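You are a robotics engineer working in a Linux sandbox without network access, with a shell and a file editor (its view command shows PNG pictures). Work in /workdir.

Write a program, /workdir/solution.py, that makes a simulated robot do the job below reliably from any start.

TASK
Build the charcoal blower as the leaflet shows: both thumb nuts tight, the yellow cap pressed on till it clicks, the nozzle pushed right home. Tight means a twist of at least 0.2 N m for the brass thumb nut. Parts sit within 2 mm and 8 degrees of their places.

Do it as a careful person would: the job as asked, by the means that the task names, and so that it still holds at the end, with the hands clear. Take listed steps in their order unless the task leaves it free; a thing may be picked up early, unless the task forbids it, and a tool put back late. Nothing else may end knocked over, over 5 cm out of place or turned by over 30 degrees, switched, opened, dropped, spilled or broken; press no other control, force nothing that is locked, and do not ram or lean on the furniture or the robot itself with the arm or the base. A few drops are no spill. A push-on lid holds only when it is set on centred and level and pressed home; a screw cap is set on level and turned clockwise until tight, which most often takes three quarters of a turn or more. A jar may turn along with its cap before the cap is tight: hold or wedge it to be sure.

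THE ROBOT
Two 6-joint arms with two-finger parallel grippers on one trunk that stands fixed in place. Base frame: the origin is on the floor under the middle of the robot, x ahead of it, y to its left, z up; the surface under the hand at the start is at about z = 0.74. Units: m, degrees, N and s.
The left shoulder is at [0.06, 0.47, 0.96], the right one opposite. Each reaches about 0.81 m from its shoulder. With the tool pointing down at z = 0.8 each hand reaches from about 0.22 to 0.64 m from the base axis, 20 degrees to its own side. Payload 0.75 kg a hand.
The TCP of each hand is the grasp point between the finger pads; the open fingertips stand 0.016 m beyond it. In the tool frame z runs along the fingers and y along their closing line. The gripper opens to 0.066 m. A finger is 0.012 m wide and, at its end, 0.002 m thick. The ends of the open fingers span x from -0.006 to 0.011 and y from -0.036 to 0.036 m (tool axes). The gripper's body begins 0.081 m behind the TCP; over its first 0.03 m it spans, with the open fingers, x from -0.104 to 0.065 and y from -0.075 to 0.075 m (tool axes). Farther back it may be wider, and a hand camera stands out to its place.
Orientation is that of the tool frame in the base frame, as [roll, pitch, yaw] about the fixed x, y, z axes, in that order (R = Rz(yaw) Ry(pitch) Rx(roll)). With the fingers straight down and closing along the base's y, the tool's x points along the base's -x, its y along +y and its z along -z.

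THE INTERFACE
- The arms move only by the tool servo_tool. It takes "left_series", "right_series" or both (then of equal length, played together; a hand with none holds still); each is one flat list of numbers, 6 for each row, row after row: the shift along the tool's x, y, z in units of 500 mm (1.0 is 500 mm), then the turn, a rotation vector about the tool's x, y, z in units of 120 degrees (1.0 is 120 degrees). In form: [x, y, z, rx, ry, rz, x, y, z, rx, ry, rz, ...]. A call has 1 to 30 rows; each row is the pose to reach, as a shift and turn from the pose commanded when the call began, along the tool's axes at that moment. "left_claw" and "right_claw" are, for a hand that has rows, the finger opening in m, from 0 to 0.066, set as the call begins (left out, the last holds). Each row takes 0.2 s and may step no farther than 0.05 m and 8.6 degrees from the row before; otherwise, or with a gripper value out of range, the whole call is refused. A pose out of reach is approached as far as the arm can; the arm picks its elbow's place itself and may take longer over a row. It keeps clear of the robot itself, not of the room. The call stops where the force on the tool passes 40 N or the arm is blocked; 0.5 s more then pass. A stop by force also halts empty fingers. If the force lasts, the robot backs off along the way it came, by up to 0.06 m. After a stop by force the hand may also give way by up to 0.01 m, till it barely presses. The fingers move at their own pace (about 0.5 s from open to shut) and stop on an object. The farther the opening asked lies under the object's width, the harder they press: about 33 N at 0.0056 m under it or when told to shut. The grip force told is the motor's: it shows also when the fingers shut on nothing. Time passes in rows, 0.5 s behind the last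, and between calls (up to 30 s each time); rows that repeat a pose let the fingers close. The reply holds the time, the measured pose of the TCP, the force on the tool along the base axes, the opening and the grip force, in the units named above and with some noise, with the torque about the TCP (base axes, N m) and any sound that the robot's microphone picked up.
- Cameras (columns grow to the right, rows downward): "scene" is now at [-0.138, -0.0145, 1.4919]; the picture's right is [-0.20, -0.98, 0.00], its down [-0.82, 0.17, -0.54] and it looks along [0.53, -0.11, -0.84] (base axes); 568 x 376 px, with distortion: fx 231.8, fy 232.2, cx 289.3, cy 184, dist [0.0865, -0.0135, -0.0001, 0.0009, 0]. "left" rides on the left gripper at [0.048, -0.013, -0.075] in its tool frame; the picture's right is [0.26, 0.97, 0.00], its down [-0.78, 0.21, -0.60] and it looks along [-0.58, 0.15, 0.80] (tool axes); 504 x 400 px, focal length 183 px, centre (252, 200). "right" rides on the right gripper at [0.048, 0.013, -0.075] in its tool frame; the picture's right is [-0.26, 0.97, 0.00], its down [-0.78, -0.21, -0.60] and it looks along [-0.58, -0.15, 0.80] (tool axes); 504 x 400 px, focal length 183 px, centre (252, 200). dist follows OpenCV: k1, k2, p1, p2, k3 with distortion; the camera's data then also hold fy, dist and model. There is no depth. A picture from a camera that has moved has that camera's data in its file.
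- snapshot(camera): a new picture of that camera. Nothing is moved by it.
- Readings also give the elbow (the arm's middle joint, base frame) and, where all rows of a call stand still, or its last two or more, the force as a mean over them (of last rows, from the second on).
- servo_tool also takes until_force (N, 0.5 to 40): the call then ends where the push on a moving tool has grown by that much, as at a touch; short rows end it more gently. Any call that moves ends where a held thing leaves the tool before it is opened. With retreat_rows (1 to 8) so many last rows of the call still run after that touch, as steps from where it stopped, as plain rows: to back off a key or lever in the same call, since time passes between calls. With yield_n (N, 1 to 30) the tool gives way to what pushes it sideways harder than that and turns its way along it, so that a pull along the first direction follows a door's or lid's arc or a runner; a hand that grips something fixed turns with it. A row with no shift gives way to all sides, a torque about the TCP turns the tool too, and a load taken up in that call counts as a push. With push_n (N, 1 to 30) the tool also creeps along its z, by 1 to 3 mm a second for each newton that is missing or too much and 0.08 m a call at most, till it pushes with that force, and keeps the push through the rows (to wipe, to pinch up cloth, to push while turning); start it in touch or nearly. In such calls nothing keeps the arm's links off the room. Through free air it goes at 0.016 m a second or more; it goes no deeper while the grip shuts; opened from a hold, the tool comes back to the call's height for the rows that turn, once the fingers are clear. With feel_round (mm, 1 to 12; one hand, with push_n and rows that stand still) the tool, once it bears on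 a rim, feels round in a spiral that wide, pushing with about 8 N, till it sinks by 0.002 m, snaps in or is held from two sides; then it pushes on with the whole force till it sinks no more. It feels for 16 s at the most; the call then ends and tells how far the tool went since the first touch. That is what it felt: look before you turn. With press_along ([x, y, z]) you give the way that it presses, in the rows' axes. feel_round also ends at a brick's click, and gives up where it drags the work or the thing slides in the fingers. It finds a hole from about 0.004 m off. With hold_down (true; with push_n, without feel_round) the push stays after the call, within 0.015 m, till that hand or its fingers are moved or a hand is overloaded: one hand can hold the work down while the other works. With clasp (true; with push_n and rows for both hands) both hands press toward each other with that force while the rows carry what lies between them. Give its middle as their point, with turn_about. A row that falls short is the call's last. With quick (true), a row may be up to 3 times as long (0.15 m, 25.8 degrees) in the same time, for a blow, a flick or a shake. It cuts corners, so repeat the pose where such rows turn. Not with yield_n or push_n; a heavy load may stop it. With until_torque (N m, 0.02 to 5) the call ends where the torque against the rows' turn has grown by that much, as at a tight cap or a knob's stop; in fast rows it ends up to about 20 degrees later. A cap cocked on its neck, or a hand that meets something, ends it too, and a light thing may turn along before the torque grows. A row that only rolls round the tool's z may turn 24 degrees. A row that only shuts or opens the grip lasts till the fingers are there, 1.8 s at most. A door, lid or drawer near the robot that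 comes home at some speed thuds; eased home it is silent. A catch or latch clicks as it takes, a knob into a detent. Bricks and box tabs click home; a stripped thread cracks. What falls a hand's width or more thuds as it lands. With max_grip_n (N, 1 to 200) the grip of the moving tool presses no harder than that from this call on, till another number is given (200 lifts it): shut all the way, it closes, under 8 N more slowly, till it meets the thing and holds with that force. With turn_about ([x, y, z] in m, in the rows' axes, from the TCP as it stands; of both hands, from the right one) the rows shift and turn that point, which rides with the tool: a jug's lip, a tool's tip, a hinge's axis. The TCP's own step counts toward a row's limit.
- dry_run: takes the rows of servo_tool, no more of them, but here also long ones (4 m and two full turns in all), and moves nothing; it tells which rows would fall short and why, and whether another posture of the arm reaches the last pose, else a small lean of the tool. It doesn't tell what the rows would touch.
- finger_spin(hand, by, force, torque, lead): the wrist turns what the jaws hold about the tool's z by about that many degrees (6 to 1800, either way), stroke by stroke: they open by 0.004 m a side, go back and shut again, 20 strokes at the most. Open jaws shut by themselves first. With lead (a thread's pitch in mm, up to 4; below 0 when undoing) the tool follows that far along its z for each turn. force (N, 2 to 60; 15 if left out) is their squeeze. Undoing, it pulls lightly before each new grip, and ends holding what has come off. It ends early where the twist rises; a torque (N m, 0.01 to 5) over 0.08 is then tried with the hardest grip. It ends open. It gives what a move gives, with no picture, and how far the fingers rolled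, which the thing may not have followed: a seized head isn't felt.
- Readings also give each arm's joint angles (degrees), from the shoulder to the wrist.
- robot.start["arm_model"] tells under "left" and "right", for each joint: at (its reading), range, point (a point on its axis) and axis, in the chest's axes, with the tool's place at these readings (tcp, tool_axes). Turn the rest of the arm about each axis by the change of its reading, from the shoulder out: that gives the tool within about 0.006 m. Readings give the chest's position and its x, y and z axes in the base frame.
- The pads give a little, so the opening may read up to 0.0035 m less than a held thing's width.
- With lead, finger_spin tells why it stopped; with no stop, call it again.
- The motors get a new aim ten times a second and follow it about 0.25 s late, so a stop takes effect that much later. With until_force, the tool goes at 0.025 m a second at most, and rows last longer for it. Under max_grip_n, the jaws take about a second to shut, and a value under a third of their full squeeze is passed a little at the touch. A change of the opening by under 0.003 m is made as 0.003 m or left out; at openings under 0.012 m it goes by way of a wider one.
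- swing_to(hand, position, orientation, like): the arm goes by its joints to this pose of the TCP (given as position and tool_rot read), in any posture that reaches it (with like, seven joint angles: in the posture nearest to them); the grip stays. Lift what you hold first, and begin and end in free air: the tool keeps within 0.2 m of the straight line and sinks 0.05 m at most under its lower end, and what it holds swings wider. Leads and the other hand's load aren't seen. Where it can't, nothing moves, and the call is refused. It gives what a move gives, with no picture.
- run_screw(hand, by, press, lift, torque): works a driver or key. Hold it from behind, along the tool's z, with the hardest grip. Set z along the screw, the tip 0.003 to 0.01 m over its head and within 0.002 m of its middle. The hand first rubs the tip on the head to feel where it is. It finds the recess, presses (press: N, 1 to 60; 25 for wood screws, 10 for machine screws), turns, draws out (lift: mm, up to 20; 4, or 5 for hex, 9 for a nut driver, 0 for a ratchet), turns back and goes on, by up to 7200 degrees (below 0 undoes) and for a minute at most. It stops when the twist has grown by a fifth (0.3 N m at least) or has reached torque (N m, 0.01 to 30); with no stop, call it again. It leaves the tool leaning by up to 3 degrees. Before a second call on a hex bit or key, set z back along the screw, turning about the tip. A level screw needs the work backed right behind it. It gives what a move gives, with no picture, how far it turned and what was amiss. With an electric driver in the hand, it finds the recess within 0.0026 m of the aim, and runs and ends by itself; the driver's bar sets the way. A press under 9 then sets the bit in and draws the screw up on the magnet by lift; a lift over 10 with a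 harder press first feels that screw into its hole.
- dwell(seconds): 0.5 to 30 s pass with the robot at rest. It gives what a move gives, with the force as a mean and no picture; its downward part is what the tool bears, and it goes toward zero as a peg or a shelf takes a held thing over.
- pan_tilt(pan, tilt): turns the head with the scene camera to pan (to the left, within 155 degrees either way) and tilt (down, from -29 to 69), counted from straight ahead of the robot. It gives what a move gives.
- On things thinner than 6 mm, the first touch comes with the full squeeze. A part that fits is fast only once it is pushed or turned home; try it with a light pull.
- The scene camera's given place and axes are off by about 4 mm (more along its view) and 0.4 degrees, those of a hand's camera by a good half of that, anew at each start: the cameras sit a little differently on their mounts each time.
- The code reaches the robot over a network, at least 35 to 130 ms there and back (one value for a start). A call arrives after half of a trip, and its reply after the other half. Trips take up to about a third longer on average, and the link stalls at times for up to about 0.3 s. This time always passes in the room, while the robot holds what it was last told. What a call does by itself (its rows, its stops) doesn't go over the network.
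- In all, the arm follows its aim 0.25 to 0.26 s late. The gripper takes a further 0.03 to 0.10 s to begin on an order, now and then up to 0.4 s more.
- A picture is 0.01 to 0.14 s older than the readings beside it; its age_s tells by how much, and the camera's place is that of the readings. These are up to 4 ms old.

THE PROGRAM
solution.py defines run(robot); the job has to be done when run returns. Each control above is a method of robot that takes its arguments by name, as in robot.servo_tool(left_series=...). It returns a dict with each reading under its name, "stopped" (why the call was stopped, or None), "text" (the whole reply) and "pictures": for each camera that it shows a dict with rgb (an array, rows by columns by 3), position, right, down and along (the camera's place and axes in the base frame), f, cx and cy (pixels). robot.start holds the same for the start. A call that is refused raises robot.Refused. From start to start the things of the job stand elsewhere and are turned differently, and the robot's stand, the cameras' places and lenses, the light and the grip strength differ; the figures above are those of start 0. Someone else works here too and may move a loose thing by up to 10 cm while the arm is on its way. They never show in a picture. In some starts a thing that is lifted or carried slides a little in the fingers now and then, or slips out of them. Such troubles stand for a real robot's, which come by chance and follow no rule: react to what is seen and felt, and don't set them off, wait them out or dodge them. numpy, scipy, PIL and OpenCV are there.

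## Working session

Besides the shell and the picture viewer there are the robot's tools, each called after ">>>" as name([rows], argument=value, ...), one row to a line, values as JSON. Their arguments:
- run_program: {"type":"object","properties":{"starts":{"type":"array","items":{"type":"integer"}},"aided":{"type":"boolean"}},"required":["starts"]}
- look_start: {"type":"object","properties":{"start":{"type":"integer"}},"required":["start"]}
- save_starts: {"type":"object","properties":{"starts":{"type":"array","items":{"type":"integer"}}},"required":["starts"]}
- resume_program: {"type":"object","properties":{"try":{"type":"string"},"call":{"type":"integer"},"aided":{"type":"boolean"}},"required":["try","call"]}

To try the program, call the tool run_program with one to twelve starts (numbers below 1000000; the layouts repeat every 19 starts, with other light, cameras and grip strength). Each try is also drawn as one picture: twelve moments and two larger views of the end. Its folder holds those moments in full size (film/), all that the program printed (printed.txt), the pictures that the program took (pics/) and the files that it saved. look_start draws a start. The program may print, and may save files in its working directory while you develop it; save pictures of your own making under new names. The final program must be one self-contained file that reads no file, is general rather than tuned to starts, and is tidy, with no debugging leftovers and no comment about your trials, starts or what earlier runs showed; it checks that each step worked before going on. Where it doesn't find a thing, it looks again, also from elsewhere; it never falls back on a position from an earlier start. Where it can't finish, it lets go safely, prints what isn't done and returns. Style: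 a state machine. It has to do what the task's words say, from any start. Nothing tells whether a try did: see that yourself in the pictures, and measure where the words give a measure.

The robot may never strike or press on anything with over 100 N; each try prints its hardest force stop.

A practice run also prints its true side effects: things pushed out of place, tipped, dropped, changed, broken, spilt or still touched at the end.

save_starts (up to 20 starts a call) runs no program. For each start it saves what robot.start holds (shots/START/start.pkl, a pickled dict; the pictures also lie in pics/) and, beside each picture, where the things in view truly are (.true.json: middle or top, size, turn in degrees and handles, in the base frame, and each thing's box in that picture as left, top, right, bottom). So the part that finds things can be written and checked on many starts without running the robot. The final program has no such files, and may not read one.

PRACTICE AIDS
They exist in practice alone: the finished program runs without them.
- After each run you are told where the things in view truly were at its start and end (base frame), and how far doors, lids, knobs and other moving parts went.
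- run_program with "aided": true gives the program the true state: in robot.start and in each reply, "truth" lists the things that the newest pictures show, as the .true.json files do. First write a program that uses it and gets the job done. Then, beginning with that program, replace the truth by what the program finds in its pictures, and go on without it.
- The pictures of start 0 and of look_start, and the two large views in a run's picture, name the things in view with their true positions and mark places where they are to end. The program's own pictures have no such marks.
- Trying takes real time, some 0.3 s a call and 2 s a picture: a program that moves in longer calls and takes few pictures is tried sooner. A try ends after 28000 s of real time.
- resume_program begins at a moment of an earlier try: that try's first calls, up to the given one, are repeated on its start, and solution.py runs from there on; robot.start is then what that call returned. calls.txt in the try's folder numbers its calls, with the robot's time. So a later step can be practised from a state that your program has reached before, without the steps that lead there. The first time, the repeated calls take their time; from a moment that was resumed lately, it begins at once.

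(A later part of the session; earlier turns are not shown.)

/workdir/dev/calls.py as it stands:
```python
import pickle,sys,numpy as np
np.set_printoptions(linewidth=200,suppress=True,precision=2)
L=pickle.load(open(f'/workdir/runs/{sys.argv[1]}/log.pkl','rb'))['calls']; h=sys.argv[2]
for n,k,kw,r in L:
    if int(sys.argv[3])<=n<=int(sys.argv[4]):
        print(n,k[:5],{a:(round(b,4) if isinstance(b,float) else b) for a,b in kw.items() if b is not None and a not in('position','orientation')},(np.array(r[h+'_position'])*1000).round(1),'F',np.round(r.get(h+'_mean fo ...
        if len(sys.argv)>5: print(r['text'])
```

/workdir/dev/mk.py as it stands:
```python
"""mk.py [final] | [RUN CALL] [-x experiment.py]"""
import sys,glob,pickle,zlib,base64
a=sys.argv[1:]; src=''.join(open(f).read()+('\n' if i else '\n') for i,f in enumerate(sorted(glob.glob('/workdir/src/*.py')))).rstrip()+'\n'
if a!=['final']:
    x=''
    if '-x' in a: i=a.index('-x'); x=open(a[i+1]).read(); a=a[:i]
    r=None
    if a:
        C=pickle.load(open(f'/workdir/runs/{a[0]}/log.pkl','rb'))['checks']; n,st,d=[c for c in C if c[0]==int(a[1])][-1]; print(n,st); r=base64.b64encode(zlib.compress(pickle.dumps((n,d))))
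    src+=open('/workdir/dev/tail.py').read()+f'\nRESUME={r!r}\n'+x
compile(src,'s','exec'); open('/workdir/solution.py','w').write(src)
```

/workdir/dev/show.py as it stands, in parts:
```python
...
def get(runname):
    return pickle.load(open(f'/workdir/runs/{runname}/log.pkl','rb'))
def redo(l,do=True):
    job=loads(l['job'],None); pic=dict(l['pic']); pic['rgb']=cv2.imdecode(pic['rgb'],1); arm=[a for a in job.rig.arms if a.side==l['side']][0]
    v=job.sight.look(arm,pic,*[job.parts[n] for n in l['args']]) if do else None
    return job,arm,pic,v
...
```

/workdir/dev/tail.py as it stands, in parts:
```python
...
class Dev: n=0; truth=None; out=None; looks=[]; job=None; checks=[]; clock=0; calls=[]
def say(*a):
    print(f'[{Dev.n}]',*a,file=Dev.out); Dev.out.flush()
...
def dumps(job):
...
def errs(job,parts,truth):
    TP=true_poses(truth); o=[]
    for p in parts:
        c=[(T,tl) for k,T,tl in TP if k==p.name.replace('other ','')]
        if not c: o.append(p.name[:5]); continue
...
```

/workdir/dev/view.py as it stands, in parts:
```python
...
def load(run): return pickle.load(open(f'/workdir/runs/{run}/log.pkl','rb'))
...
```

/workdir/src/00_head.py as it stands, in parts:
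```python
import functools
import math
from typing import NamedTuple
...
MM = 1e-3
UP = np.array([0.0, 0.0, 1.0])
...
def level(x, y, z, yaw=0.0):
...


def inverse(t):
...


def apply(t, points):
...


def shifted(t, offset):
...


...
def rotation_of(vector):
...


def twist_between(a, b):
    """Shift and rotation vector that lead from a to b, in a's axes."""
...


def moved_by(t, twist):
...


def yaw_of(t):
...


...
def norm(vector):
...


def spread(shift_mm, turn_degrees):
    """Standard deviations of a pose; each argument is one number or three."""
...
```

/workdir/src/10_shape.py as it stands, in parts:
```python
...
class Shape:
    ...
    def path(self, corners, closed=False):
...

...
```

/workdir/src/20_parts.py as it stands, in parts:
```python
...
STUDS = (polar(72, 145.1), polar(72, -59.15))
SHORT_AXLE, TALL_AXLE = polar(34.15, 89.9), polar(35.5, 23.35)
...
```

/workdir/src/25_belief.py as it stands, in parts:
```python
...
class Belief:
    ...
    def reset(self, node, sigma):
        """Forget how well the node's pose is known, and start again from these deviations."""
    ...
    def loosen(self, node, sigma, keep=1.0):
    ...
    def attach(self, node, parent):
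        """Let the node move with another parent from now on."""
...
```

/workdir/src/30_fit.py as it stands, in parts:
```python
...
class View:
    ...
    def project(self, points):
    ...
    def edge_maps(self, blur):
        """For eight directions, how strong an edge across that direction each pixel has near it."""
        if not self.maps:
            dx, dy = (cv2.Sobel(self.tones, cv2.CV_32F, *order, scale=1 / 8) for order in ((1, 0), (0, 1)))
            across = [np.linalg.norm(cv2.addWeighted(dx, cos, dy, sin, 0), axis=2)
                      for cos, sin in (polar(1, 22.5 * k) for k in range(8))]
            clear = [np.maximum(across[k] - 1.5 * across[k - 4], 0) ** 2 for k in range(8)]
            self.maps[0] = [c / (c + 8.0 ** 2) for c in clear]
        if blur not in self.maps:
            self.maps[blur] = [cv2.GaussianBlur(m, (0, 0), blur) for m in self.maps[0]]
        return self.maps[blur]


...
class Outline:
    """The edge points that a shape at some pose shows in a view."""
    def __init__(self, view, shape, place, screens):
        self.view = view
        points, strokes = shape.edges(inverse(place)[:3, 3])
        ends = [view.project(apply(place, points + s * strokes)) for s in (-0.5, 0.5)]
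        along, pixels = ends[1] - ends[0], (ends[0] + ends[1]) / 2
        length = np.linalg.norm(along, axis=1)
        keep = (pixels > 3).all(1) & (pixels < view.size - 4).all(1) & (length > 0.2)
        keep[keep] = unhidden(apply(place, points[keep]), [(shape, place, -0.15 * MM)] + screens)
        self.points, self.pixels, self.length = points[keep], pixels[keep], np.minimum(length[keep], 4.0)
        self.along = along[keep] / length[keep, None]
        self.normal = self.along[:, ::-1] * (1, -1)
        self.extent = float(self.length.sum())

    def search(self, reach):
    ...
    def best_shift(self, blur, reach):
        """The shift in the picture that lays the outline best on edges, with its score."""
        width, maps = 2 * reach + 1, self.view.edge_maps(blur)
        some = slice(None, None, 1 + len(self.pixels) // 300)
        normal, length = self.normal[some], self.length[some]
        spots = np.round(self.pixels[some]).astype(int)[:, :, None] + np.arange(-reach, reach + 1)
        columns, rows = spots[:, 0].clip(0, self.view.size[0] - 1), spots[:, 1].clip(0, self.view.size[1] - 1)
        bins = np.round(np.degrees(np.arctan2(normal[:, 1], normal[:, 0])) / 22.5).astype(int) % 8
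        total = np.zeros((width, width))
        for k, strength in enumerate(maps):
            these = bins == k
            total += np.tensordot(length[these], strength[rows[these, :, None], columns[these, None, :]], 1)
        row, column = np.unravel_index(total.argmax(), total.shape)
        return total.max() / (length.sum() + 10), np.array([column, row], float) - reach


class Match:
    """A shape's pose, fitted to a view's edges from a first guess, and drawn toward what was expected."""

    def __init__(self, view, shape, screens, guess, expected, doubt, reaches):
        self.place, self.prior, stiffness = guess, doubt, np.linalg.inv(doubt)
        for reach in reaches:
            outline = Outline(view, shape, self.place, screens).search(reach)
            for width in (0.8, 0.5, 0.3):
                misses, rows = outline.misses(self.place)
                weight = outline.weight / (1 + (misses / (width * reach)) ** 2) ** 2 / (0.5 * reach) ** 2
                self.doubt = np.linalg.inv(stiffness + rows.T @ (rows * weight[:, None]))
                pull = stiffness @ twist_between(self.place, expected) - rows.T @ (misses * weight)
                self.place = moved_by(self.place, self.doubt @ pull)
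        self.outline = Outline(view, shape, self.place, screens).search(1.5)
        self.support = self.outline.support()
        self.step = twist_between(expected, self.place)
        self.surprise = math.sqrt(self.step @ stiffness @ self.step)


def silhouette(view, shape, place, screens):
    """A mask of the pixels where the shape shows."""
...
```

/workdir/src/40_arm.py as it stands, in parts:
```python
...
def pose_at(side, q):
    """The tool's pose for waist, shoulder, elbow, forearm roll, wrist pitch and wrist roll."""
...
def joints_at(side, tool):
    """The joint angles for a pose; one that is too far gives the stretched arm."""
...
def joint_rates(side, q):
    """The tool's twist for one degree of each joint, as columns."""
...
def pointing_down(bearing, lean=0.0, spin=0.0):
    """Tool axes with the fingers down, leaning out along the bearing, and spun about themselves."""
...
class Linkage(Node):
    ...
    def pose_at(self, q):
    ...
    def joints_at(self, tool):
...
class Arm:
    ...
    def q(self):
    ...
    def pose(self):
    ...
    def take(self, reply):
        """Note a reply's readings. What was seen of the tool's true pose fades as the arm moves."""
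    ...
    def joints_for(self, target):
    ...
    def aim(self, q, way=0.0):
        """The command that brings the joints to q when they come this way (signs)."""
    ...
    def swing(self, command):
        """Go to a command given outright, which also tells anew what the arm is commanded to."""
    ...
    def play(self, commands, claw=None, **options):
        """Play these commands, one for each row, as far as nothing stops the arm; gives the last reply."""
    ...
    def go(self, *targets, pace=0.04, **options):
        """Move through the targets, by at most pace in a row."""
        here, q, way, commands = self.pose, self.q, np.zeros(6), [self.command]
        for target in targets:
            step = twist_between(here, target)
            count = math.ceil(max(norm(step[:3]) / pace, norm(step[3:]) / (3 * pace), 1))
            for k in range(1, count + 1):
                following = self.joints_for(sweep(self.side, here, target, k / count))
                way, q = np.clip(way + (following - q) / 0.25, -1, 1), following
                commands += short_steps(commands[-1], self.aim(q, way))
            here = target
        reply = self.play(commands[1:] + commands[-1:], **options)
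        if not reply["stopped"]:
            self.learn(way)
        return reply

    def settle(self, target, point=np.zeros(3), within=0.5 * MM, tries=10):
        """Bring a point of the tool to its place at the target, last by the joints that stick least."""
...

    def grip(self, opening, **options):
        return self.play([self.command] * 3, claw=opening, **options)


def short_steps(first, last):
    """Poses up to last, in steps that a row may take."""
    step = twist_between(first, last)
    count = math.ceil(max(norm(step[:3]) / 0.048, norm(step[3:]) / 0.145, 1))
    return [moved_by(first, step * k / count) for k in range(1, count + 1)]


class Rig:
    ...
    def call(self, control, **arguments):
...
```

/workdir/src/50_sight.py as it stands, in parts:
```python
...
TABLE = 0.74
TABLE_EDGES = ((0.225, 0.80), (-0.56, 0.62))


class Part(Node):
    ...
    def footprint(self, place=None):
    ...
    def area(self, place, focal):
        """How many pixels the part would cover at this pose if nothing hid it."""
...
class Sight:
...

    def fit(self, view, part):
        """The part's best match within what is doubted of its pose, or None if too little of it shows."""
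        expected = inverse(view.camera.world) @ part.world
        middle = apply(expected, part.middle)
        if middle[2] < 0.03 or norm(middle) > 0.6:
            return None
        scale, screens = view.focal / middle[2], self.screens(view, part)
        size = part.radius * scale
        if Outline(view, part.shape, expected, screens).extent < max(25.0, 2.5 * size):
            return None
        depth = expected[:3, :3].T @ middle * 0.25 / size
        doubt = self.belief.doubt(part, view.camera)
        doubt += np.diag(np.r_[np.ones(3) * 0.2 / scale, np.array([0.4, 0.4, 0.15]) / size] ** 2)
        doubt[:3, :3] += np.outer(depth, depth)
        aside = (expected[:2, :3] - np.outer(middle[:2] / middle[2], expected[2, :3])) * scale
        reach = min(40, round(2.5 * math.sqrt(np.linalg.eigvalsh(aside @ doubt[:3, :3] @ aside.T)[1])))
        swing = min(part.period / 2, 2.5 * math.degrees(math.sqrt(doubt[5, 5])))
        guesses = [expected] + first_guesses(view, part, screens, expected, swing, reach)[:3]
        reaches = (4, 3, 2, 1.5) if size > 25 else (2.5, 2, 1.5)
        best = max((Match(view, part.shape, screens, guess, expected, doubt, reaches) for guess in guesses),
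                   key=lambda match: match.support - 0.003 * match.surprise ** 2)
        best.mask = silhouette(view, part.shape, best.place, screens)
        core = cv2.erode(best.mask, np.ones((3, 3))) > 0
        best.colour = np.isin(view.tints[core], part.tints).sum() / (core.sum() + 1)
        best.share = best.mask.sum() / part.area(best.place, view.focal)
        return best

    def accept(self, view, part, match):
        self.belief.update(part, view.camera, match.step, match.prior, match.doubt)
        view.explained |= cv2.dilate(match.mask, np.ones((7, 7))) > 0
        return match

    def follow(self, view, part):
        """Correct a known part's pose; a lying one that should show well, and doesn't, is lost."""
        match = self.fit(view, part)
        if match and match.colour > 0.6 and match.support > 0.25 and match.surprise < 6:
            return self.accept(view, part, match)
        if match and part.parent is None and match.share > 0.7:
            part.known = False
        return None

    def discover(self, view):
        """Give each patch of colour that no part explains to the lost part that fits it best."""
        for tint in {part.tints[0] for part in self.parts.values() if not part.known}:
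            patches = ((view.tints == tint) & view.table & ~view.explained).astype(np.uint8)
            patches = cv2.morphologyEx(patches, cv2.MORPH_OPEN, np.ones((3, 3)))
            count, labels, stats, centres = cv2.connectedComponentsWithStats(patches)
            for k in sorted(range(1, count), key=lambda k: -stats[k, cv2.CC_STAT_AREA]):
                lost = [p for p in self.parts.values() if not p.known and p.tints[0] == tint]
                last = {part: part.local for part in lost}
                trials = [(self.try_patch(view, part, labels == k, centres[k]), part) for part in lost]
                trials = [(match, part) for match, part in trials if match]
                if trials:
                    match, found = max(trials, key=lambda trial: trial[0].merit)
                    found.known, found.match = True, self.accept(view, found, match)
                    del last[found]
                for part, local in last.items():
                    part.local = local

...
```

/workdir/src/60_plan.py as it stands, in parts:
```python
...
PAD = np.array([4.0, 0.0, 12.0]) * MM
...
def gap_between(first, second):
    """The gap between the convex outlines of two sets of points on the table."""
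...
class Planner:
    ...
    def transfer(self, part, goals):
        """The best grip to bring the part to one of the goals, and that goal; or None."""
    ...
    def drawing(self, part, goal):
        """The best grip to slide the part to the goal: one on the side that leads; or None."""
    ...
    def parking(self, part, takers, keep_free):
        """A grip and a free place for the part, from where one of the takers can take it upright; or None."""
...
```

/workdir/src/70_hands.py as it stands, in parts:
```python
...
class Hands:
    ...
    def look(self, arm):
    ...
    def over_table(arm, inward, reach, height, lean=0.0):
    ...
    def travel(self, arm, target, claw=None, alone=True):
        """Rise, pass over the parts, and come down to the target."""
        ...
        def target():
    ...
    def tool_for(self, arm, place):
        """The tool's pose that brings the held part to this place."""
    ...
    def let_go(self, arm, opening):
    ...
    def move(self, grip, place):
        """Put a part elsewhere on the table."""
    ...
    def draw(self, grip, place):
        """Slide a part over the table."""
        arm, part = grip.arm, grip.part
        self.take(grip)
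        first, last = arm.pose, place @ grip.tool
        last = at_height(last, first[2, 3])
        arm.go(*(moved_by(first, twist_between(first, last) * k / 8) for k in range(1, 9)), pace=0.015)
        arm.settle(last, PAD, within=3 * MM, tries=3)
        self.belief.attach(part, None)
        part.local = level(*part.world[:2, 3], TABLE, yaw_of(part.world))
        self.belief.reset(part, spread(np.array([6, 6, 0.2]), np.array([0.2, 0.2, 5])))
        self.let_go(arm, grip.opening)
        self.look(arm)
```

View /workdir/viz/a.png

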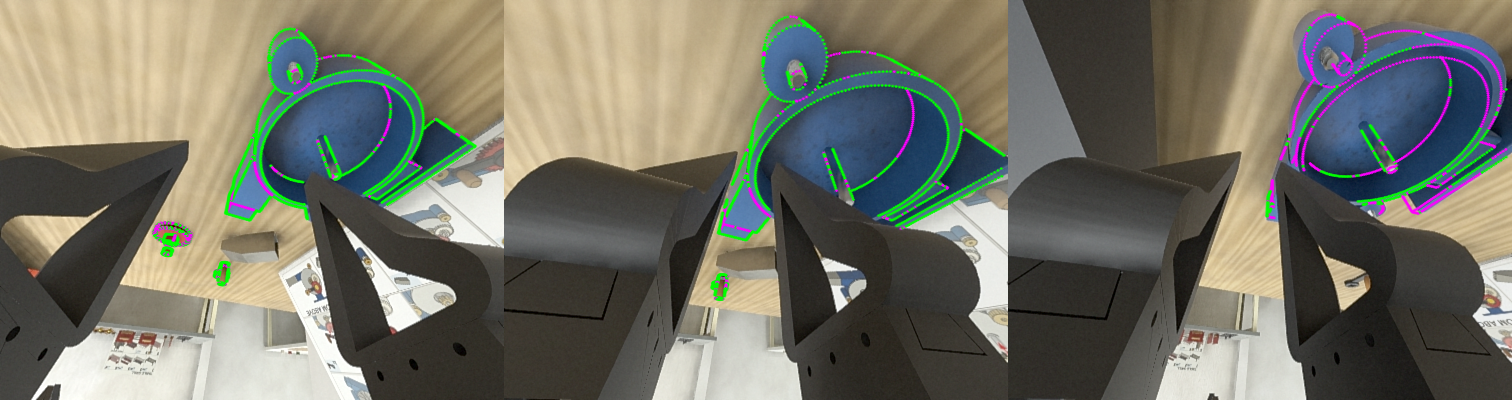

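```bash
cd /workdir && python3 - <<'E'
s=open('src/30_fit.py').read()
s=s.replace('''            self.maps[0] = [c / (c + 8.0 ** 2) for c in clear]
        if blur not in self.maps:
            self.maps[blur] = [cv2.GaussianBlur(m, (0, 0), blur) for m in self.maps[0]]
''','''            self.maps[0] = [c / (c + 8.0 ** 2) for c in clear]
        if blur not in self.maps:
            self.maps[blur] = np.array([cv2.GaussianBlur(m, (0, 0), blur) for m in self.maps[0]])
''')
s=s.replace('''        self.extent = float(self.length.sum())
''','''        self.bins = np.round(np.degrees(np.arctan2(self.normal[:, 1], self.normal[:, 0])) / 22.5).astype(int) % 8
        self.place, self.extent = place, float(self.length.sum())
''')
s=s.replace('''        normal, length = self.normal[some], self.length[some]
''','''        bins, length = self.bins[some], self.length[some]
''').replace('''        bins = np.round(np.degrees(np.arctan2(normal[:, 1], normal[:, 0])) / 22.5).astype(int) % 8
''','')
s=s.replace('''

class Match:''','''
    def likely_poses(self, doubt):
        """Up to three distinct poses within the doubt that lay the outline well on edges, drawn ever more finely."""
        some = slice(None, None, 1 + len(self.pixels) // 200)
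        points, bins, length = self.points[some], self.bins[some], self.length[some]
        root, dice = np.linalg.cholesky(doubt), np.random.default_rng(0)

        def pixels_at(draws):
            twists = draws @ root.T
            moved = points @ rotation_of(twists[:, 3:]).transpose(0, 2, 1) + twists[:, None, :3]
            return self.view.project(apply(self.place, moved))

        scatter = math.sqrt(((pixels_at(np.eye(6)) - self.pixels[some]) ** 2).mean((1, 2)).sum())
        if scatter < 1:
            return []
        draws, width = 1.3 * dice.standard_normal((int(np.clip(150 * scatter, 300, 2000)), 6)), 1.0
        for stage in range(4):
            pixels = pixels_at(draws)
            spots = np.round(pixels).astype(int).clip(0, self.view.size - 1)
            maps = self.view.edge_maps(int(np.clip(round(scatter * width / 3), 1, 4)))
            scores = maps[bins, spots[..., 1], spots[..., 0]] @ length * np.exp(-0.006 * (draws ** 2).sum(1))
            order, width = np.argsort(-scores), width * 0.4
            if stage < 3:
                kept = draws[order[:30 >> stage]]
                draws = np.vstack([kept, np.repeat(kept, 15 << stage, 0)])
                draws[len(kept):] += width * dice.standard_normal((len(draws) - len(kept), 6))
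        chosen = []
        for k in order[:150]:
            if len(chosen) < 3 and all(np.abs(pixels[k] - pixels[other]).mean() > 1.5 for other in chosen):
                chosen.append(k)
        return [moved_by(self.place, root @ draws[k]) for k in chosen]


class Match:''')
open('src/30_fit.py','w').write(s)

s=open('src/50_sight.py').read()
a=s.index("    def fit(self, view, part):"); b=s.index("    def accept(")
s=s[:a]+'''    def fit(self, view, part, slack=np.zeros(6)):
        """The part's best match within what is doubted of its pose, or None if too little of it shows."""
        expected = inverse(view.camera.world) @ part.world
        middle = apply(expected, part.middle)
        if middle[2] < 0.03 or norm(middle) > 0.6:
            return None
        scale, screens = view.focal / middle[2], self.screens(view, part)
        size, outline = part.radius * scale, Outline(view, part.shape, expected, screens)
        if outline.extent < max(25.0, 1.5 * size):
            return None
        depth = expected[:3, :3].T @ middle * 0.25 / size
        doubt = self.belief.doubt(part, view.camera) + np.diag(slack ** 2)
        doubt += np.diag(np.r_[np.ones(3) * 0.2 / scale, np.array([0.4, 0.4, 0.15]) / size] ** 2)
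        doubt[:3, :3] += np.outer(depth, depth)
        reaches = (4, 3, 2, 1.5) if size > 25 else (2.5, 2, 1.5)
        best = max((Match(view, part.shape, screens, guess, expected, doubt, reaches)
                    for guess in [expected] + outline.likely_poses(doubt)),
                   key=lambda match: match.support - 0.003 * match.surprise ** 2)
        best.mask = silhouette(view, part.shape, best.place, screens)
        core = cv2.erode(best.mask, np.ones((3, 3))) > 0
        best.colour = np.isin(view.tints[core], part.tints).sum() / (core.sum() + 1)
        best.share = best.mask.sum() / part.area(best.place, view.focal)
        best.good = best.support > 0.3 and best.surprise < 6 and (best.colour > 0.6 or best.support > 0.55)
        return best

'''+s[b:]
a=s.index("    def follow(self"); b=s.index("    def discover(")
s=s[:a]+'''    def follow(self, view, part):
        """Correct a known part's pose. One that fits badly may have been nudged, or be gone."""
        match = self.fit(view, part)
        if match and match.support < 0.6 and part.lying and match.share > 0.4:
            nudged = self.fit(view, part, NUDGE)
            if nudged.good and nudged.support > max(0.5, match.support + 0.15):
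                self.belief.loosen(part, NUDGE)
                match = nudged
        if match and match.good:
            return self.accept(view, part, match)
        if match and part.lying and match.share > 0.7 and match.colour < 0.5:
            part.known = False
        return None

'''+s[b:]
s=s.replace("TABLE_EDGES = ((0.225, 0.80), (-0.56, 0.62))\n","TABLE_EDGES = ((0.225, 0.80), (-0.56, 0.62))\nNUDGE = spread(np.array([8, 8, 0]), np.array([0, 0, 7]))\n")
open('src/50_sight.py','w').write(s)
E
time python3 dev/show.py 014_start13 0 1 2 f=all; python3 - <<'E'
import sys; sys.path.insert(0,'/workdir/dev')
from show import *
L=get('014_start13')['looks']
job,arm,pic,v=redo(L[2]); print(errs(job,[job.case],L[2]['truth']))
E
```

```text
0 case:s0.85,c0.90,h0.93,u1.0
1 case:s0.82,c0.85,h0.91,u1.0
2 case:s0.86,c0.88,h0.86,u3.2
case:-2,-3,0,-0d
real	0m3.366s
user	0m4.161s
sys	0m0.119s
```

```bash
cd /workdir && python3 - <<'E'
s=open('src/00_head.py').read()
s=s.replace("import functools\n","import contextlib\nimport functools\n")
open('src/00_head.py','w').write(s)
s=open('src/40_arm.py').read()
s=s.replace('''    def grip(self, opening''','''    @contextlib.contextmanager
    def in_touch(self):
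        """Keep what a load does to the joints apart from their own sag, and end with the arm relaxed."""
        free = self.sag.copy(), self.slack.copy()
        try:
            yield
        finally:
            self.sag, self.slack = free
            self.play(short_steps(self.command, self.aim(self.q), 0.015))

    def grip(self, opening''')
s=s.replace("def short_steps(first, last):","def short_steps(first, last, pace=0.048):").replace("norm(step[:3]) / 0.048, norm","norm(step[:3]) / pace, norm")
open('src/40_arm.py','w').write(s)
s=open('src/70_hands.py').read()
s=s.replace('''        arm.go(*(moved_by(first, twist_between(first, last) * k / 8) for k in range(1, 9)), pace=0.015)
        arm.settle(last, PAD, within=3 * MM, tries=3)
''','''        with arm.in_touch():
            arm.go(*(moved_by(first, twist_between(first, last) * k / 8) for k in range(1, 9)), pace=0.015)
            for _ in range(4):
                if arm.gap > grip.width / 2 and norm(twist_between(arm.pose, last)[:3]) > 4 * MM:
                    arm.lean_on(last)
''')
open('src/70_hands.py','w').write(s)
s=open('src/40_arm.py').read()
s=s.replace('''    @contextlib''','''    def lean_on(self, target, most=0.03):
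        """Add to the command what the loaded joints still lack of the target."""
        step = self.joints_for(target) - self.q
        step *= min(1.0, most / norm((joint_rates(self.side, self.q) @ step)[:3]))
        command = pose_at(self.side, joints_at(self.side, self.command) + step)
        return self.play(short_steps(self.command, command, 0.008) + [command])

    @contextlib''')
open('src/40_arm.py','w').write(s)
E
cat > src/80_job.py <<'E'

# ---------------------------------------------------------------- the job

WORK_PLACE = level(0.31, -0.01, TABLE)
NOZZLE_START = level(-0.04, -0.125, 0.002, -90)


class Step(NamedTuple):
    """A part goes on its base, to a seat (mm); rise is how far over the seat it first meets its pin."""
    part: str
    base: str
    seat: tuple
    rise: float
    period: float = 0


STEPS = (Step("bush", "case", (0, 0, 4.8), 54.7), Step("fan", "case", (0, 0, 14.8), 44.7),
         Step("plate", "case", (0, 0, 39.8), 16.1, 360),
         Step("nut", "case", (*STUDS[0], 43.2), 12.7), Step("other nut", "case", (*STUDS[1], 43.2), 12.7),
         Step("cream gear", "plate", (*SHORT_AXLE, 6), 21.7), Step("red gear", "plate", (*TALL_AXLE, 18.1), 31.5),
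         Step("crank", "red gear", (0, 0, 8.7), 12.1, 90), Step("cap", "plate", (*TALL_AXLE, 39), 10))


class Job(Hands):
    """The state machine: each state is a method that gives the next state's name."""

    def __init__(self, robot):
        super().__init__(robot)
        self.case, self.state, self.setbacks = self.parts["case"], "begin", 0
        self.done = 0

    def run(self):
        while self.state:
            self.advance()

    def advance(self):
        try:
            self.state = getattr(self, self.state)()
        except Setback as setback:
            print(setback)
            self.setbacks += 1
            self.state = None

    def begin(self):
        for arm in self.rig.arms:
            self.sight.look(arm, self.rig.robot.start["pictures"][arm.side])
        for arm in self.rig.arms:
            arm.swing(arm.aim(arm.joints_for(self.over_table(arm, 0, 0.28, 0.22))))
        return "survey"

    def survey(self):
        for arm in self.rig.arms:
            for inward, reach, lean in ((10, 0.24, 10), (55, 0.28, 10), (55, 0.42, 15), (30, 0.42, 15), (5, 0.40, 15),
                                        (10, 0.52, 25), (35, 0.53, 25)):
                self.travel(arm, self.over_table(arm, inward, reach, 0.16, lean))
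                self.look(arm)
        return "clear_way"

    def work_zone(self):
        return [np.vstack([self.case.footprint(), self.case.footprint(WORK_PLACE)]),
                self.parts["nozzle"].footprint(WORK_PLACE @ NOZZLE_START)]

    def clear_way(self):
        zone = self.work_zone()
        for part in self.parts.values():
            if part.lying and part is not self.case and min(gap_between(z, part.footprint()) for z in zone) < 0.015:
                self.move(*self.planner.parking(part, self.rig.arms, zone))
                return "clear_way"
        return "draw_case"

    def draw_case(self):
        self.draw(self.planner.drawing(self.case, WORK_PLACE), WORK_PLACE)
        return "fetch"

    def seats(self, step):
        base = self.parts[step.base].world @ pose(np.array(step.seat) * MM)
        return [base @ level(0, 0, 0, yaw) for yaw in np.arange(0, 360, step.period or 15)]

    def fetch(self):
        step = STEPS[self.done]
        part = self.parts[step.part]
        plan = self.planner.transfer(part, self.seats(step))
        if not plan:
            takers = [arm for arm in self.rig.arms if norm((self.seats(step)[0][:3, 3] - arm.shoulder)[:2]) < 0.575]
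            self.move(*self.planner.parking(part, takers, self.work_zone()))
            return "fetch"
        self.grip, place = plan
        self.seat = inverse(self.parts[step.base].world) @ place
        self.take(self.grip)
        self.grip.arm.go(shifted(self.grip.arm.pose, 0.015 * UP), pace=0.008)
        return "line_up"

    def goal(self, height):
        """The tool's pose with the held part so high over its seat."""
        step, arm = STEPS[self.done], self.grip.arm
        place = self.parts[step.base].world @ shifted(self.seat, height * UP)
        tool = self.tool_for(arm, place)
        if not step.period:
            tool = self.tool_for(arm, place @ level(0, 0, 0, yaw_of(place @ self.grip.tool) - yaw_of(tool)))
        return tool

    def line_up(self):
        step, arm = STEPS[self.done], self.grip.arm
        rise, point = step.rise * MM, self.grip.part.local[:3, 3]
        self.travel(arm, self.goal(rise + 0.025))
        self.belief.loosen(self.grip.part, spread(0.5, 1.0))
        self.look(arm)
        arm.go(self.goal(rise + 0.008), pace=0.008)
        self.look(arm)
        arm.settle(self.goal(rise + 0.004), point)
        self.look(arm)
        arm.settle(self.goal(rise + 0.004), point)
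        return "lower"

    def offset(self):
        """Where the held part is, counted from its seat."""
        return (inverse(self.parts[STEPS[self.done].base].world @ self.seat) @ self.grip.part.world)[:3, 3]

    def lower(self):
        step, arm = STEPS[self.done], self.grip.arm
        rise = step.rise * MM
        print("hover", self.offset() / MM, rise / MM)
        arm.go(self.goal(rise - 0.008), pace=0.002)
        print("peck", self.offset() / MM)
        self.look(arm)
        print("seen", self.offset() / MM)
        if self.offset()[2] > rise - 0.003:
            return None
        arm.go(self.goal(-0.002), pace=0.004)
        print("down", self.offset() / MM)
        self.look(arm)
        part = self.grip.part
        self.belief.attach(part, self.parts[step.base])
        part.local = level(*self.seat[:3, 3], yaw_of(part.local))
        self.belief.reset(part, spread(0.4, np.array([0.5, 0.5, 4])))
        self.belief.loosen(self.case, spread(np.array([1, 1, 0]), np.array([0, 0, 1])))
        self.let_go(arm, self.grip.opening)
        self.look(arm)
        self.done += 1
        return "fetch" if self.done < 3 else None


def run(robot):
    Job(robot).run()
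E
cat > /tmp/x.py <<'E'
def experiment(job): job.done=0
E
python3 dev/mk.py 013_start13 75 -x /tmp/x.py
```

```text
75 draw_case
```

>>> resume_program(try="013_start13", call=75, aided=true)

```text
start 13: the program ran to its end; ended at 286 s after 130 calls; force stops 0; side effects: none; picture: runs/015_start13/film.png
truly, at the start (base frame, m): bronze bush middle [0.461, -0.238, 0.745], turned -63.0 degrees; fan wheel middle [0.39, 0.351, 0.761], turned -63.0 degrees; blower side plate middle [0.58, 0.332, 0.765], turned 83.0 degrees; cream double gear middle [0.463, 0.098, 0.75], turned 178.0 degrees; red crank gear middle [0.466, -0.165, 0.75], turned 110.0 degrees; blower crank middle [0.586, -0.276, 0.761], turned 98.0 degrees; blower nozzle middle [0.594, -0.125, 0.757], turned -141.0 degrees; brass thumb nut middle [0.434, 0.182, 0.747], turned -58.0 degrees; brass thumb nut middle [0.492, 0.223, 0.747], turned -24.0 degrees; yellow crank cap middle [0.377, -0.045, 0.747], turned 175.0 degrees; blue blower case middle [0.587, 0.055, 0.77], turned -90.0 degrees
truly, at the end (base frame, m): fan wheel middle [0.299, -0.011, 0.776], turned -97.0 degrees; blower side plate middle [0.293, -0.019, 0.805], turned -90.0 degrees; cream double gear middle [0.357, 0.159, 0.75], turned -178.0 degrees; red crank gear middle [0.466, -0.165, 0.75], turned 110.0 degrees; blower crank middle [0.586, -0.276, 0.761], turned 98.0 degrees; blower nozzle middle [0.594, -0.125, 0.757], turned -141.0 degrees; brass thumb nut middle [0.434, 0.182, 0.747], turned -58.0 degrees; brass thumb nut middle [0.492, 0.223, 0.747], turned -24.0 degrees; yellow crank cap middle [0.394, -0.137, 0.747], turned 175.0 degrees; blue blower case middle [0.306, -0.036,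 0.77], turned -90.0 degrees
```

```bash
cd /workdir && cut -c1-220 $(ls -d runs/* | tail -1)/out.txt
```

```text
[75] == draw_case t=0
[75] take case left lean 12 askew -41  [0.58 0.08]
[79]  look 0 l | case:-4,1,-0,0d
[88]  look 1 l | case:-4,1,-0,0d
[92]   gap 4.2 of 5.0
[101]  look 2 l | case:-4,-1,0,1d
[101] == fetch t=148
[101] take bush right lean 0 askew 0  [ 0.46 -0.24]
[105]  look 3 r | red g:-2,-2,-0,0d bush:-1,-3,0
[109]  look 4 r | red g:-2,-2,-0,0d cap:-3,-3,-0 bush:-1,-3,0
[112]   gap 14.9 of 16.0
[113] == line_up t=167
[115]  look 5 r | case:-4,-2,0,1d bush:-4,-2,-0
[117]  look 6 r | case:-4,-2,0,1d bush:-3,-2,-0,t1
[123]  look 7 r | case:-4,-2,0,1d bush:-3,-2,-0,t1
[123] == lower t=178
[123] >> hover [ 0.2   0.22 58.78] 54.7
[124] >> peck [ 0.31 -0.45 46.46]
[125]  look 8 r | case:-4,-2,0,1d bush:-3,-2,-0,t2
[125] >> seen [ 0.26 -0.32 46.52]
[126] >> down [ 0.66 -0.48 -0.13]
[127]  look 9 r | case:-4,-2,0,1d bush:-3,-2,-0,t2
[130]  look 10 r | case:-4,-2,0,1d bush:-3,-2,0
[130] == fetch t=190
[130] take fan left lean 0 askew 0  [0.38 0.35]
[134]  look 11 l | fan:-5,-0,-0,1d
[137]  look 12 l | fan:-5,0,-0,1d
[141]   gap 22.5 of 22.8
[142] == line_up t=208
[144]  look 13 l | case:-4,-2,0,1d fan:-3,-2,1,1d
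[146]  look 14 l | case:-4,-2,0,1d fan:-3,-2,0,1d
[156]   settle failed 10 [-0.75 -0.57 -0.29] [-0.14 -0.06 -0.35] [-63.  42.  64.  -3.  71.  -4.]
[157]  look 15 l | case:-4,-2,0,1d fan:-3,-2,0,0d
[163] == lower t=232
[163] >> hover [-0.09 -0.38 48.55] 44.7
[164] >> peck [ 0.13 -0.27 37.58]
[165]  look 16 l | case:-4,-2,0,1d fan:-3,-2,-0,-0d
[165] >> seen [ 0.17 -0.25 37.55]
[166] >> down [-0.44 -0.27 -0.39]
[167]  look 17 l | case:-4,-2,0,1d fan:-3,-2,1,-0d,t1
[170]  look 18 l | case:-4,-2,0,1d fan:-3,-2,0,-0d
[170] == fetch t=241
[170] take plate left lean 0 askew 42  [0.57 0.33]
[172]  look 19 l | plate:-5,1,0,1d
[177]  look 20 l | plate:-5,1,0,1d
[181]   gap 13.2 of 14.0
[182] == line_up t=256
[185]  look 21 l | case:-4,-2,0,1d plate:-4,-1,2,1d,t1
[187]  look 22 l | case:-4,-2,0,1d plate:-4,-2,2,1d
[197]   settle failed 10 [-0.04  0.01 -0.12] [-0.16  0.01 -0.12] [-60.  45.  65.  -3.  67.  90.]
[198]  look 23 l | case:-4,-2,0,1d plate:-2,-1,7,2d,t3
[198] == lower t=278
[198] >> hover [-0.25  0.11 19.88] 16.1
[199] >> peck [-0.67  0.41  6.8 ]
[200]  look 24 l | case:-4,-2,0,1d plate:-3,-1,4,1d,t2
[200] >> seen [-0.42  0.24  6.84]
[201] >> down [ 0.13 -0.26  0.22]
[202]  look 25 l | case:-4,-2,0,1d plate:-3,-2,1,1d
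[205]  look 26 l | case:-4,-2,0,1d plate:-3,-2,1,1d fan:-3,-2,0,-0d
[205] done real 80 sim 286 looks 27
```

```bash
cd /workdir && cat > /tmp/x.py <<'E'
def experiment(job):
    job.state='fetch'
    while job.state!='lower': Dev.checks.append((Dev.n,job.state,dumps(job))); job.advance()
    Dev.checks.append((Dev.n,job.state,dumps(job)))
    arm=job.grip.arm; rise=12.7*MM
    say('hover',job.offset()/MM)
    arm.go(job.goal(rise-0.008),pace=0.002); say('peck',job.offset()/MM,arm.force); job.look(arm); say(job.offset()/MM)
    for k in range(3):
        job.rig.call('finger_spin',hand=arm.side,by=360,force=15,torque=0.35,lead=1.5)
        job.look(arm); say(job.offset()/MM,arm.q.round(),arm.gap,[t for t in Dev.truth['things'] if 'nut' in t['name'] and t['centre'][2]>0.76] if isinstance(Dev.truth,dict) else [t for t in Dev.truth if 'nut' in t['name'] and t['centre'][2]>0.76])
    job.state=None
E
python3 dev/mk.py 015_start13 205 -x /tmp/x.py
```

```text
205 end
```

>>> resume_program(try="015_start13", call=205, aided=true)

```text
start 13: the program ran to its end; ended at 473 s after 32 calls; force stops 0; side effects: none; picture: runs/016_start13/film.png
truly, at the start (base frame, m): bronze bush middle [0.461, -0.238, 0.745], turned -63.0 degrees; fan wheel middle [0.39, 0.351, 0.761], turned -63.0 degrees; blower side plate middle [0.58, 0.332, 0.765], turned 83.0 degrees; cream double gear middle [0.463, 0.098, 0.75], turned 178.0 degrees; red crank gear middle [0.466, -0.165, 0.75], turned 110.0 degrees; blower crank middle [0.586, -0.276, 0.761], turned 98.0 degrees; blower nozzle middle [0.594, -0.125, 0.757], turned -141.0 degrees; brass thumb nut middle [0.434, 0.182, 0.747], turned -58.0 degrees; brass thumb nut middle [0.492, 0.223, 0.747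], turned -24.0 degrees; yellow crank cap middle [0.377, -0.045, 0.747], turned 175.0 degrees; blue blower case middle [0.587, 0.055, 0.77], turned -90.0 degrees
truly, at the end (base frame, m): fan wheel middle [0.299, -0.01, 0.776], turned -100.0 degrees; blower side plate middle [0.293, -0.018, 0.805], turned -91.0 degrees; cream double gear middle [0.357, 0.159, 0.75], turned -178.0 degrees; red crank gear middle [0.466, -0.165, 0.75], turned 110.0 degrees; blower crank middle [0.586, -0.276, 0.761], turned 98.0 degrees; blower nozzle middle [0.594, -0.125, 0.757], turned -141.0 degrees; brass thumb nut middle [0.24, 0.031, 0.795], turned 74.0 degrees; yellow crank cap middle [0.394, -0.137, 0.747], turned 175.0 degrees; blue blower case middle [0.306, -0.035, 0.77], turned -90.0 degrees
```

```bash
cd /workdir && cut -c1-420 $(ls -d runs/* | tail -1)/out.txt
```

```text
[205] take nut left lean 0 askew 8  [0.43 0.18]
[207]  look 0 l | cream:-4,-1,0,1d nut:-4,-1,-0 other:-4,-0,-0
[210]  look 1 l | cream:-4,-1,0,1d nut:-4,-1,-0
[213]   gap 23.9 of 25.4
[216]  look 2 l | case:-4,-2,0,1d plate:-3,-2,1,-0d nut:-3,-1,1
[218]  look 3 l | case:-4,-2,0,1d plate:-3,-1,1,-0d nut:-4,-1,1,t1
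[220]  look 4 l | case:-4,-2,0,1d plate:-3,-1,1,-0d nut:-3,-2,1,t1
[229] hover [-0.37  0.21 16.53]
[230] peck [-0.08  0.11  6.84] [-1.1  1.7  6.5]
[231]  look 5 l | case:-4,-2,0,1d plate:-3,-1,1,-0d nut:-4,-2,0
[231] [-0.15  0.04  6.54]
[232] finger_spin fingers rolled: 175.0 strokes: 5
[233]  look 6 l | plate:-3,-2,1,0d fan:-3,-1,0,2d
[233] [ 5.96 -1.35  0.96] [-68.  35.  88.  -2.  54. 145.] 0.0659 [{'name': 'brass thumb nut', 'centre': [0.24, 0.028, 0.797], 'size': [0.025, 0.025, 0.015], 'yaw': 71.0, 'tilt': 0, 'foot_top_z': [0.789, 0.804]}]
[234] finger_spin fingers rolled: 360.0 strokes: 4
[235]  look 7 l | plate:-3,-2,1,1d nut:-0,-3,-5
[235] [ 2.82  1.7  -0.74] [-68.  35.  89.  -2.  54. 144.] 0.0575 [{'name': 'brass thumb nut', 'centre': [0.24, 0.03, 0.796], 'size': [0.025, 0.025, 0.015], 'yaw': 72.0, 'tilt': 0, 'foot_top_z': [0.788, 0.803]}]
[236] finger_spin fingers rolled: 360.0 strokes: 3
[237]  look 8 l | plate:-3,-2,1,2d
[237] [ 3.91  1.49 -4.25] [-68.  35.  88.  -2.  54. 144.] 0.0376 [{'name': 'brass thumb nut', 'centre': [0.24, 0.031, 0.795], 'size': [0.025, 0.025, 0.015], 'yaw': 74.0, 'tilt': 0, 'foot_top_z': [0.788, 0.803]}]
[237] done real 79 sim 473 looks 9
```

```bash
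cd /workdir && python3 dev/calls.py 016_start13 left 230 236 t | cut -c1-300 | grep -v "^right\|^left_\|^chest\|^head"; python3 - <<'E'
import pickle
L=pickle.load(open('/workdir/runs/016_start13/log.pkl','rb'))
print([(c[0],c[1]) for c in L['checks']]); print([k for k in L['calls'][-1][3] if not k.startswith(('left_','right_'))])
E
python3 dev/show.py 016_start13 4 5 6 7 8 r=70 d=0 w=300 c=5
```

```text
230 servo {} [235.8  20.3 815.3] F [-1.1  1.7  6.5] M [-0.01 -0.02 -0.02] gap 23.9 23 
clock: 319.1
left joints allow a turn about the tool's z of: [160.0, -180.0]
232 finge {'hand': 'left', 'by': 360, 'force': 15, 'torque': 0.35, 'lead': 1.5} [234.4  19.9 809.5] F [ 0.7 -1.7  0.2] M [-0.01  0.02  0.08] gap 65.9 0 
clock: 399.8
fingers rolled: 175.0
strokes: 5
234 finge {'hand': 'left', 'by': 360, 'force': 15, 'torque': 0.35, 'lead': 1.5} [234.5  24.7 807.9] F [-1.6  3.6 -0. ] M [-0.05 -0.06  0.03] gap 57.5 0 
clock: 444.1
fingers rolled: 360.0
strokes: 4
236 finge {'hand': 'left', 'by': 360, 'force': 15, 'torque': 0.35, 'lead': 1.5} [234.9  24.4 804.4] F [-1.8  3.4 -1. ] M [-0.06 -0.04  0.05] gap 37.6 0 
clock: 472.7
fingers rolled: 360.0
strokes: 3
[(205, 'fetch'), (214, 'line_up'), (229, 'lower'), (237, 'end')]
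['stopped', 'text', 'clock', 'chest position', 'chest axes', 'head pan, tilt', 'fingers rolled', 'strokes']
4 case:s0.72,c0.17,h0.44,u0.3 plate:s0.92,c1.00,h0.40,u0.9 nut:s0.79,c0.99,h0.99,u0.5
5 case:s0.72,c0.16,h0.42,u0.4 plate:s0.89,c1.00,h0.37,u0.9 nut:s0.80,c1.00,h0.99,u0.9
6 plate:s0.85,c0.96,h0.09,u2.4 fan:s0.31,c0.97,h0.30,u1.7
7 plate:s0.88,c0.96,h0.07,u4.1 nut:s0.37,c0.65,h1.00,u2.3
8 plate:s0.80,c0.96,h0.05,u4.3
```

View /workdir/viz/a.png

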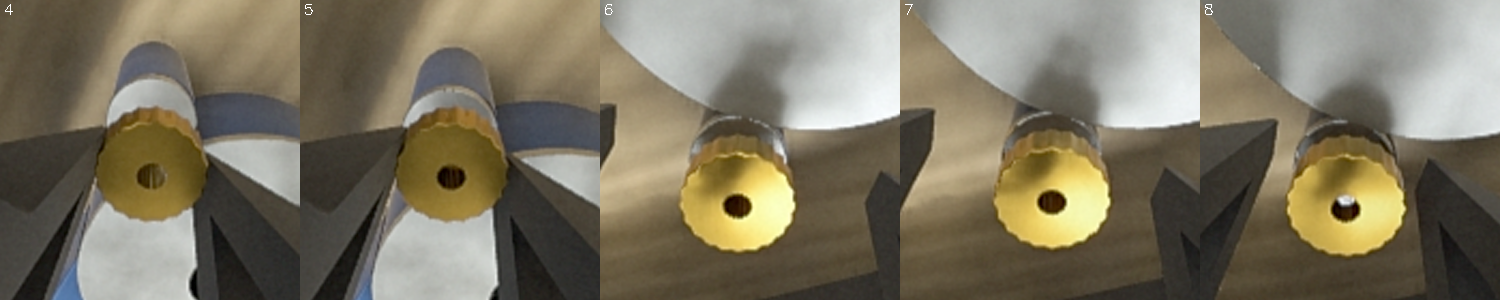

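```bash
cd /workdir && python3 - <<'E'
s=open('src/40_arm.py').read()
s=s.replace('''    def grip(self, opening''','''    def roll(self, degrees, pace=22.0, **options):
        """Turn the wrist alone, clockwise as seen from behind the hand."""
        count = math.ceil(max(abs(degrees) / pace, 1))
        return self.play([self.command @ level(0, 0, 0, degrees * k / count) for k in range(1, count + 1)], **options)

    def grip(self, opening''')
open('src/40_arm.py','w').write(s)
E
cat > /tmp/x.py <<'E'
def tn(): return [(t['centre'],t['yaw'],t['tilt']) for t in (Dev.truth['things'] if isinstance(Dev.truth,dict) else Dev.truth) if ('nut' in t['name'] and t['centre'][2]>0.76) or 'case' in t['name']]
def experiment(job):
    arm=job.grip.arm; rise=12.7*MM; nut=job.grip.part; B=job.belief
    arm.go(job.goal(rise-0.008),pace=0.002); job.look(arm); say(job.offset()/MM)
    B.attach(nut,job.case); nut.local=level(*job.seat[:2,3],nut.local[2,3]); B.reset(nut,spread(np.array([.3,.3,1]),0.5))
    arm.grip(0.040); arm.held=None; arm.swing(arm.aim(arm.q))
    for k in range(14):
        arm.roll(-125-arm.q[5]); B.loosen(nut,spread(np.array([0,0,1]),0)); B.loosen(job.case,spread(np.array([.5,.5,0]),np.array([0,0,.5])))
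        job.look(arm)
        spot=np.array([0.0015,0,0.012]); T=pose(apply(nut.world,(0,0,0.0075)),pointing_down(yaw_of(arm.pose)+180))@pose(-spot)
        n=Dev.n; d=(apply(arm.pose,spot)-apply(T,spot))/MM; arm.settle(T,spot,within=1*MM); say('stroke',k,'h',round(job.offset()[2]/MM,1),'miss',d,'settle',Dev.n-n,tn())
        arm.grip(0); m0=Dev.calls[-1][3]['left_moment']; q0=arm.q[5]
        r=arm.roll(250,pace=10,until_torque=0.2); say('  turned',round(arm.q[5]-q0),m0,r['left_moment'],round(arm.gap/MM,1),(apply(arm.pose,spot)-apply(T,spot))/MM)
        if r['stopped']:
            job.look(arm); say(tn())
            for j in range(4):
                q0=arm.q[5]; r=arm.roll(3,pace=1); say('  more',round(arm.q[5]-q0,1),r['left_moment'],round(arm.gap/MM,1)); job.look(arm); say(tn())
            break
        arm.grip(0.040)
    arm.grip(0.04); arm.swing(arm.aim(arm.q)); job.let_go(arm,0.04); job.look(arm); job.done+=1
    job.state=None
E
python3 dev/mk.py 016_start13 229 -x /tmp/x.py
```

```text
229 lower
```

>>> resume_program(try="016_start13", call=229, aided=true)

```text
start 13: the program ran to its end; ended at 468 s after 79 calls; force stops 0; side effects: none; picture: runs/017_start13/film.png
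truly, at the start (base frame, m): bronze bush middle [0.461, -0.238, 0.745], turned -63.0 degrees; fan wheel middle [0.39, 0.351, 0.761], turned -63.0 degrees; blower side plate middle [0.58, 0.332, 0.765], turned 83.0 degrees; cream double gear middle [0.463, 0.098, 0.75], turned 178.0 degrees; red crank gear middle [0.466, -0.165, 0.75], turned 110.0 degrees; blower crank middle [0.586, -0.276, 0.761], turned 98.0 degrees; blower nozzle middle [0.594, -0.125, 0.757], turned -141.0 degrees; brass thumb nut middle [0.434, 0.182, 0.747], turned -58.0 degrees; brass thumb nut middle [0.492, 0.223, 0.747], turned -24.0 degrees; yellow crank cap middle [0.377, -0.045, 0.747], turned 175.0 degrees; blue blower case middle [0.587, 0.055, 0.77], turned -90.0 degrees
truly, at the end (base frame, m): fan wheel middle [0.3, -0.009, 0.776], turned -101.0 degrees; blower side plate middle [0.294, -0.016, 0.805], turned -91.0 degrees; cream double gear middle [0.357, 0.159, 0.75], turned -178.0 degrees; red crank gear middle [0.466, -0.165, 0.75], turned 110.0 degrees; blower crank middle [0.586, -0.276, 0.761], turned 98.0 degrees; blower nozzle middle [0.594, -0.125, 0.757], turned -141.0 degrees; brass thumb nut middle [0.242, 0.034, 0.791], turned -136.0 degrees; yellow crank cap middle [0.394, -0.137, 0.747], turned 175.0 degrees; blue blower case middle [0.306, -0.034, 0.77], turned -92.0 degrees
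```

```bash
cd /workdir && grep -v " look " $(ls -d runs/* | tail -1)/out.txt | cut -c1-320
```

```text
[231] [-0.34  0.12  6.9 ]
[238] stroke 0 h 7.4 miss [-0.57 -4.34 -3.18] settle 3 [([0.24, 0.03, 0.798], -102.0, 0), ([0.306, -0.036, 0.77], -90.0, 0)]
[240]   turned 250 [0.06, 0.01, -0.05] [-0.18, -0.04, 0.1] 23.7 [0.92 0.14 0.56]
[244] stroke 1 h 5.7 miss [-1.51 -1.32  0.8 ] settle 1 [([0.24, 0.03, 0.797], 8.0, 0), ([0.306, -0.036, 0.77], -90.0, 0)]
[246]   turned 250 [0.08, 0.04, 0.02] [0.05, -0.02, 0.1] 23.3 [0.72 0.37 0.3 ]
[250] stroke 2 h 6.1 miss [-0.72  0.72 -1.66] settle 1 [([0.24, 0.03, 0.796], 120.0, 0), ([0.306, -0.036, 0.77], -90.0, 0)]
[252]   turned 249 [-0.08, -0.07, -0.06] [-0.05, 0.02, 0.11] 23.9 [2.03 0.28 0.32]
[258] stroke 3 h 4.3 miss [-0.42 -4.38  3.05] settle 3 [([0.24, 0.03, 0.795], -129.0, 0), ([0.306, -0.036, 0.77], -90.0, 0)]
[260]   turned 250 [0.15, 0.07, -0.08] [-0.09, 0.0, 0.1] 23.9 [2.46 3.56 0.86]
[264] stroke 4 h 4.8 miss [-1.53  0.84  0.19] settle 1 [([0.242, 0.033, 0.795], -19.0, 0), ([0.306, -0.034, 0.77], -91.0, 0)]
[266]   turned 249 [0.09, -0.15, 0.03] [-0.13, 0.08, 0.14] 23.3 [ 3.01  2.2  -0.44]
[270] stroke 5 h 4.3 miss [ 0.38  1.25 -0.5 ] settle 1 [([0.242, 0.034, 0.794], 92.0, 0), ([0.306, -0.034, 0.77], -91.0, 0)]
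[272]   turned 250 [-0.17, 0.02, 0.11] [-0.08, 0.05, 0.1] 23.7 [2.43 1.34 0.04]
[278] stroke 6 h 3.7 miss [-0.05 -1.71  1.75] settle 3 [([0.242, 0.034, 0.793], -156.0, 0), ([0.306, -0.034, 0.77], -91.0, 0)]
[280]   turned 249 [-0.09, -0.04, 0.07] [-0.12, 0.15, 0.1] 23.9 [2.05 1.   0.05]
[283] stroke 7 h 2.8 miss [-0.11 -0.21  0.65] settle 0 [([0.242, 0.034, 0.793], -45.0, 0), ([0.306, -0.034, 0.77], -91.0, 0)]
[285]   turned 249 [-0.19, -0.05, 0.02] [-0.21, 0.09, 0.12] 23.3 [2.01 0.79 0.58]
[292] stroke 8 h 2.1 miss [ 0.47 -0.99  1.52] settle 4 [([0.242, 0.034, 0.792], 65.0, 0), ([0.306, -0.034, 0.77], -91.0, 0)]
[294] servo_tool stopped in row 22 (left hand): the torque grew by the amount asked; the commanded pose is now the measured one
[294]   turned 207 [-0.01, 0.15, -0.04] [0.06, -0.01, -0.3] 23.3 [1.7  1.68 0.16]
[295] [([0.242, 0.034, 0.791], -134.0, 0), ([0.306, -0.034, 0.77], -92.0, 0)]
[296]   more 1.4 [-0.05, 0.04, 0.26] 23.3
[297] [([0.242, 0.034, 0.791], -134.0, 0), ([0.306, -0.034, 0.77], -92.0, 0)]
[298]   more 2.7 [-0.14, 0.03, 0.33] 23.3
[299] [([0.242, 0.034, 0.791], -135.0, 0), ([0.306, -0.034, 0.77], -92.0, 0)]
[300]   more 3.1 [0.02, 0.04, 0.31] 23.5
[301] [([0.242, 0.034, 0.791], -136.0, 0), ([0.306, -0.034, 0.77], -92.0, 0)]
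[302]   more 3.0 [-0.18, -0.01, 0.29] 23.7
[303] [([0.242, 0.034, 0.791], -136.0, 0), ([0.306, -0.034, 0.77], -92.0, 0)]
[308] done real 97 sim 468 looks 16
```

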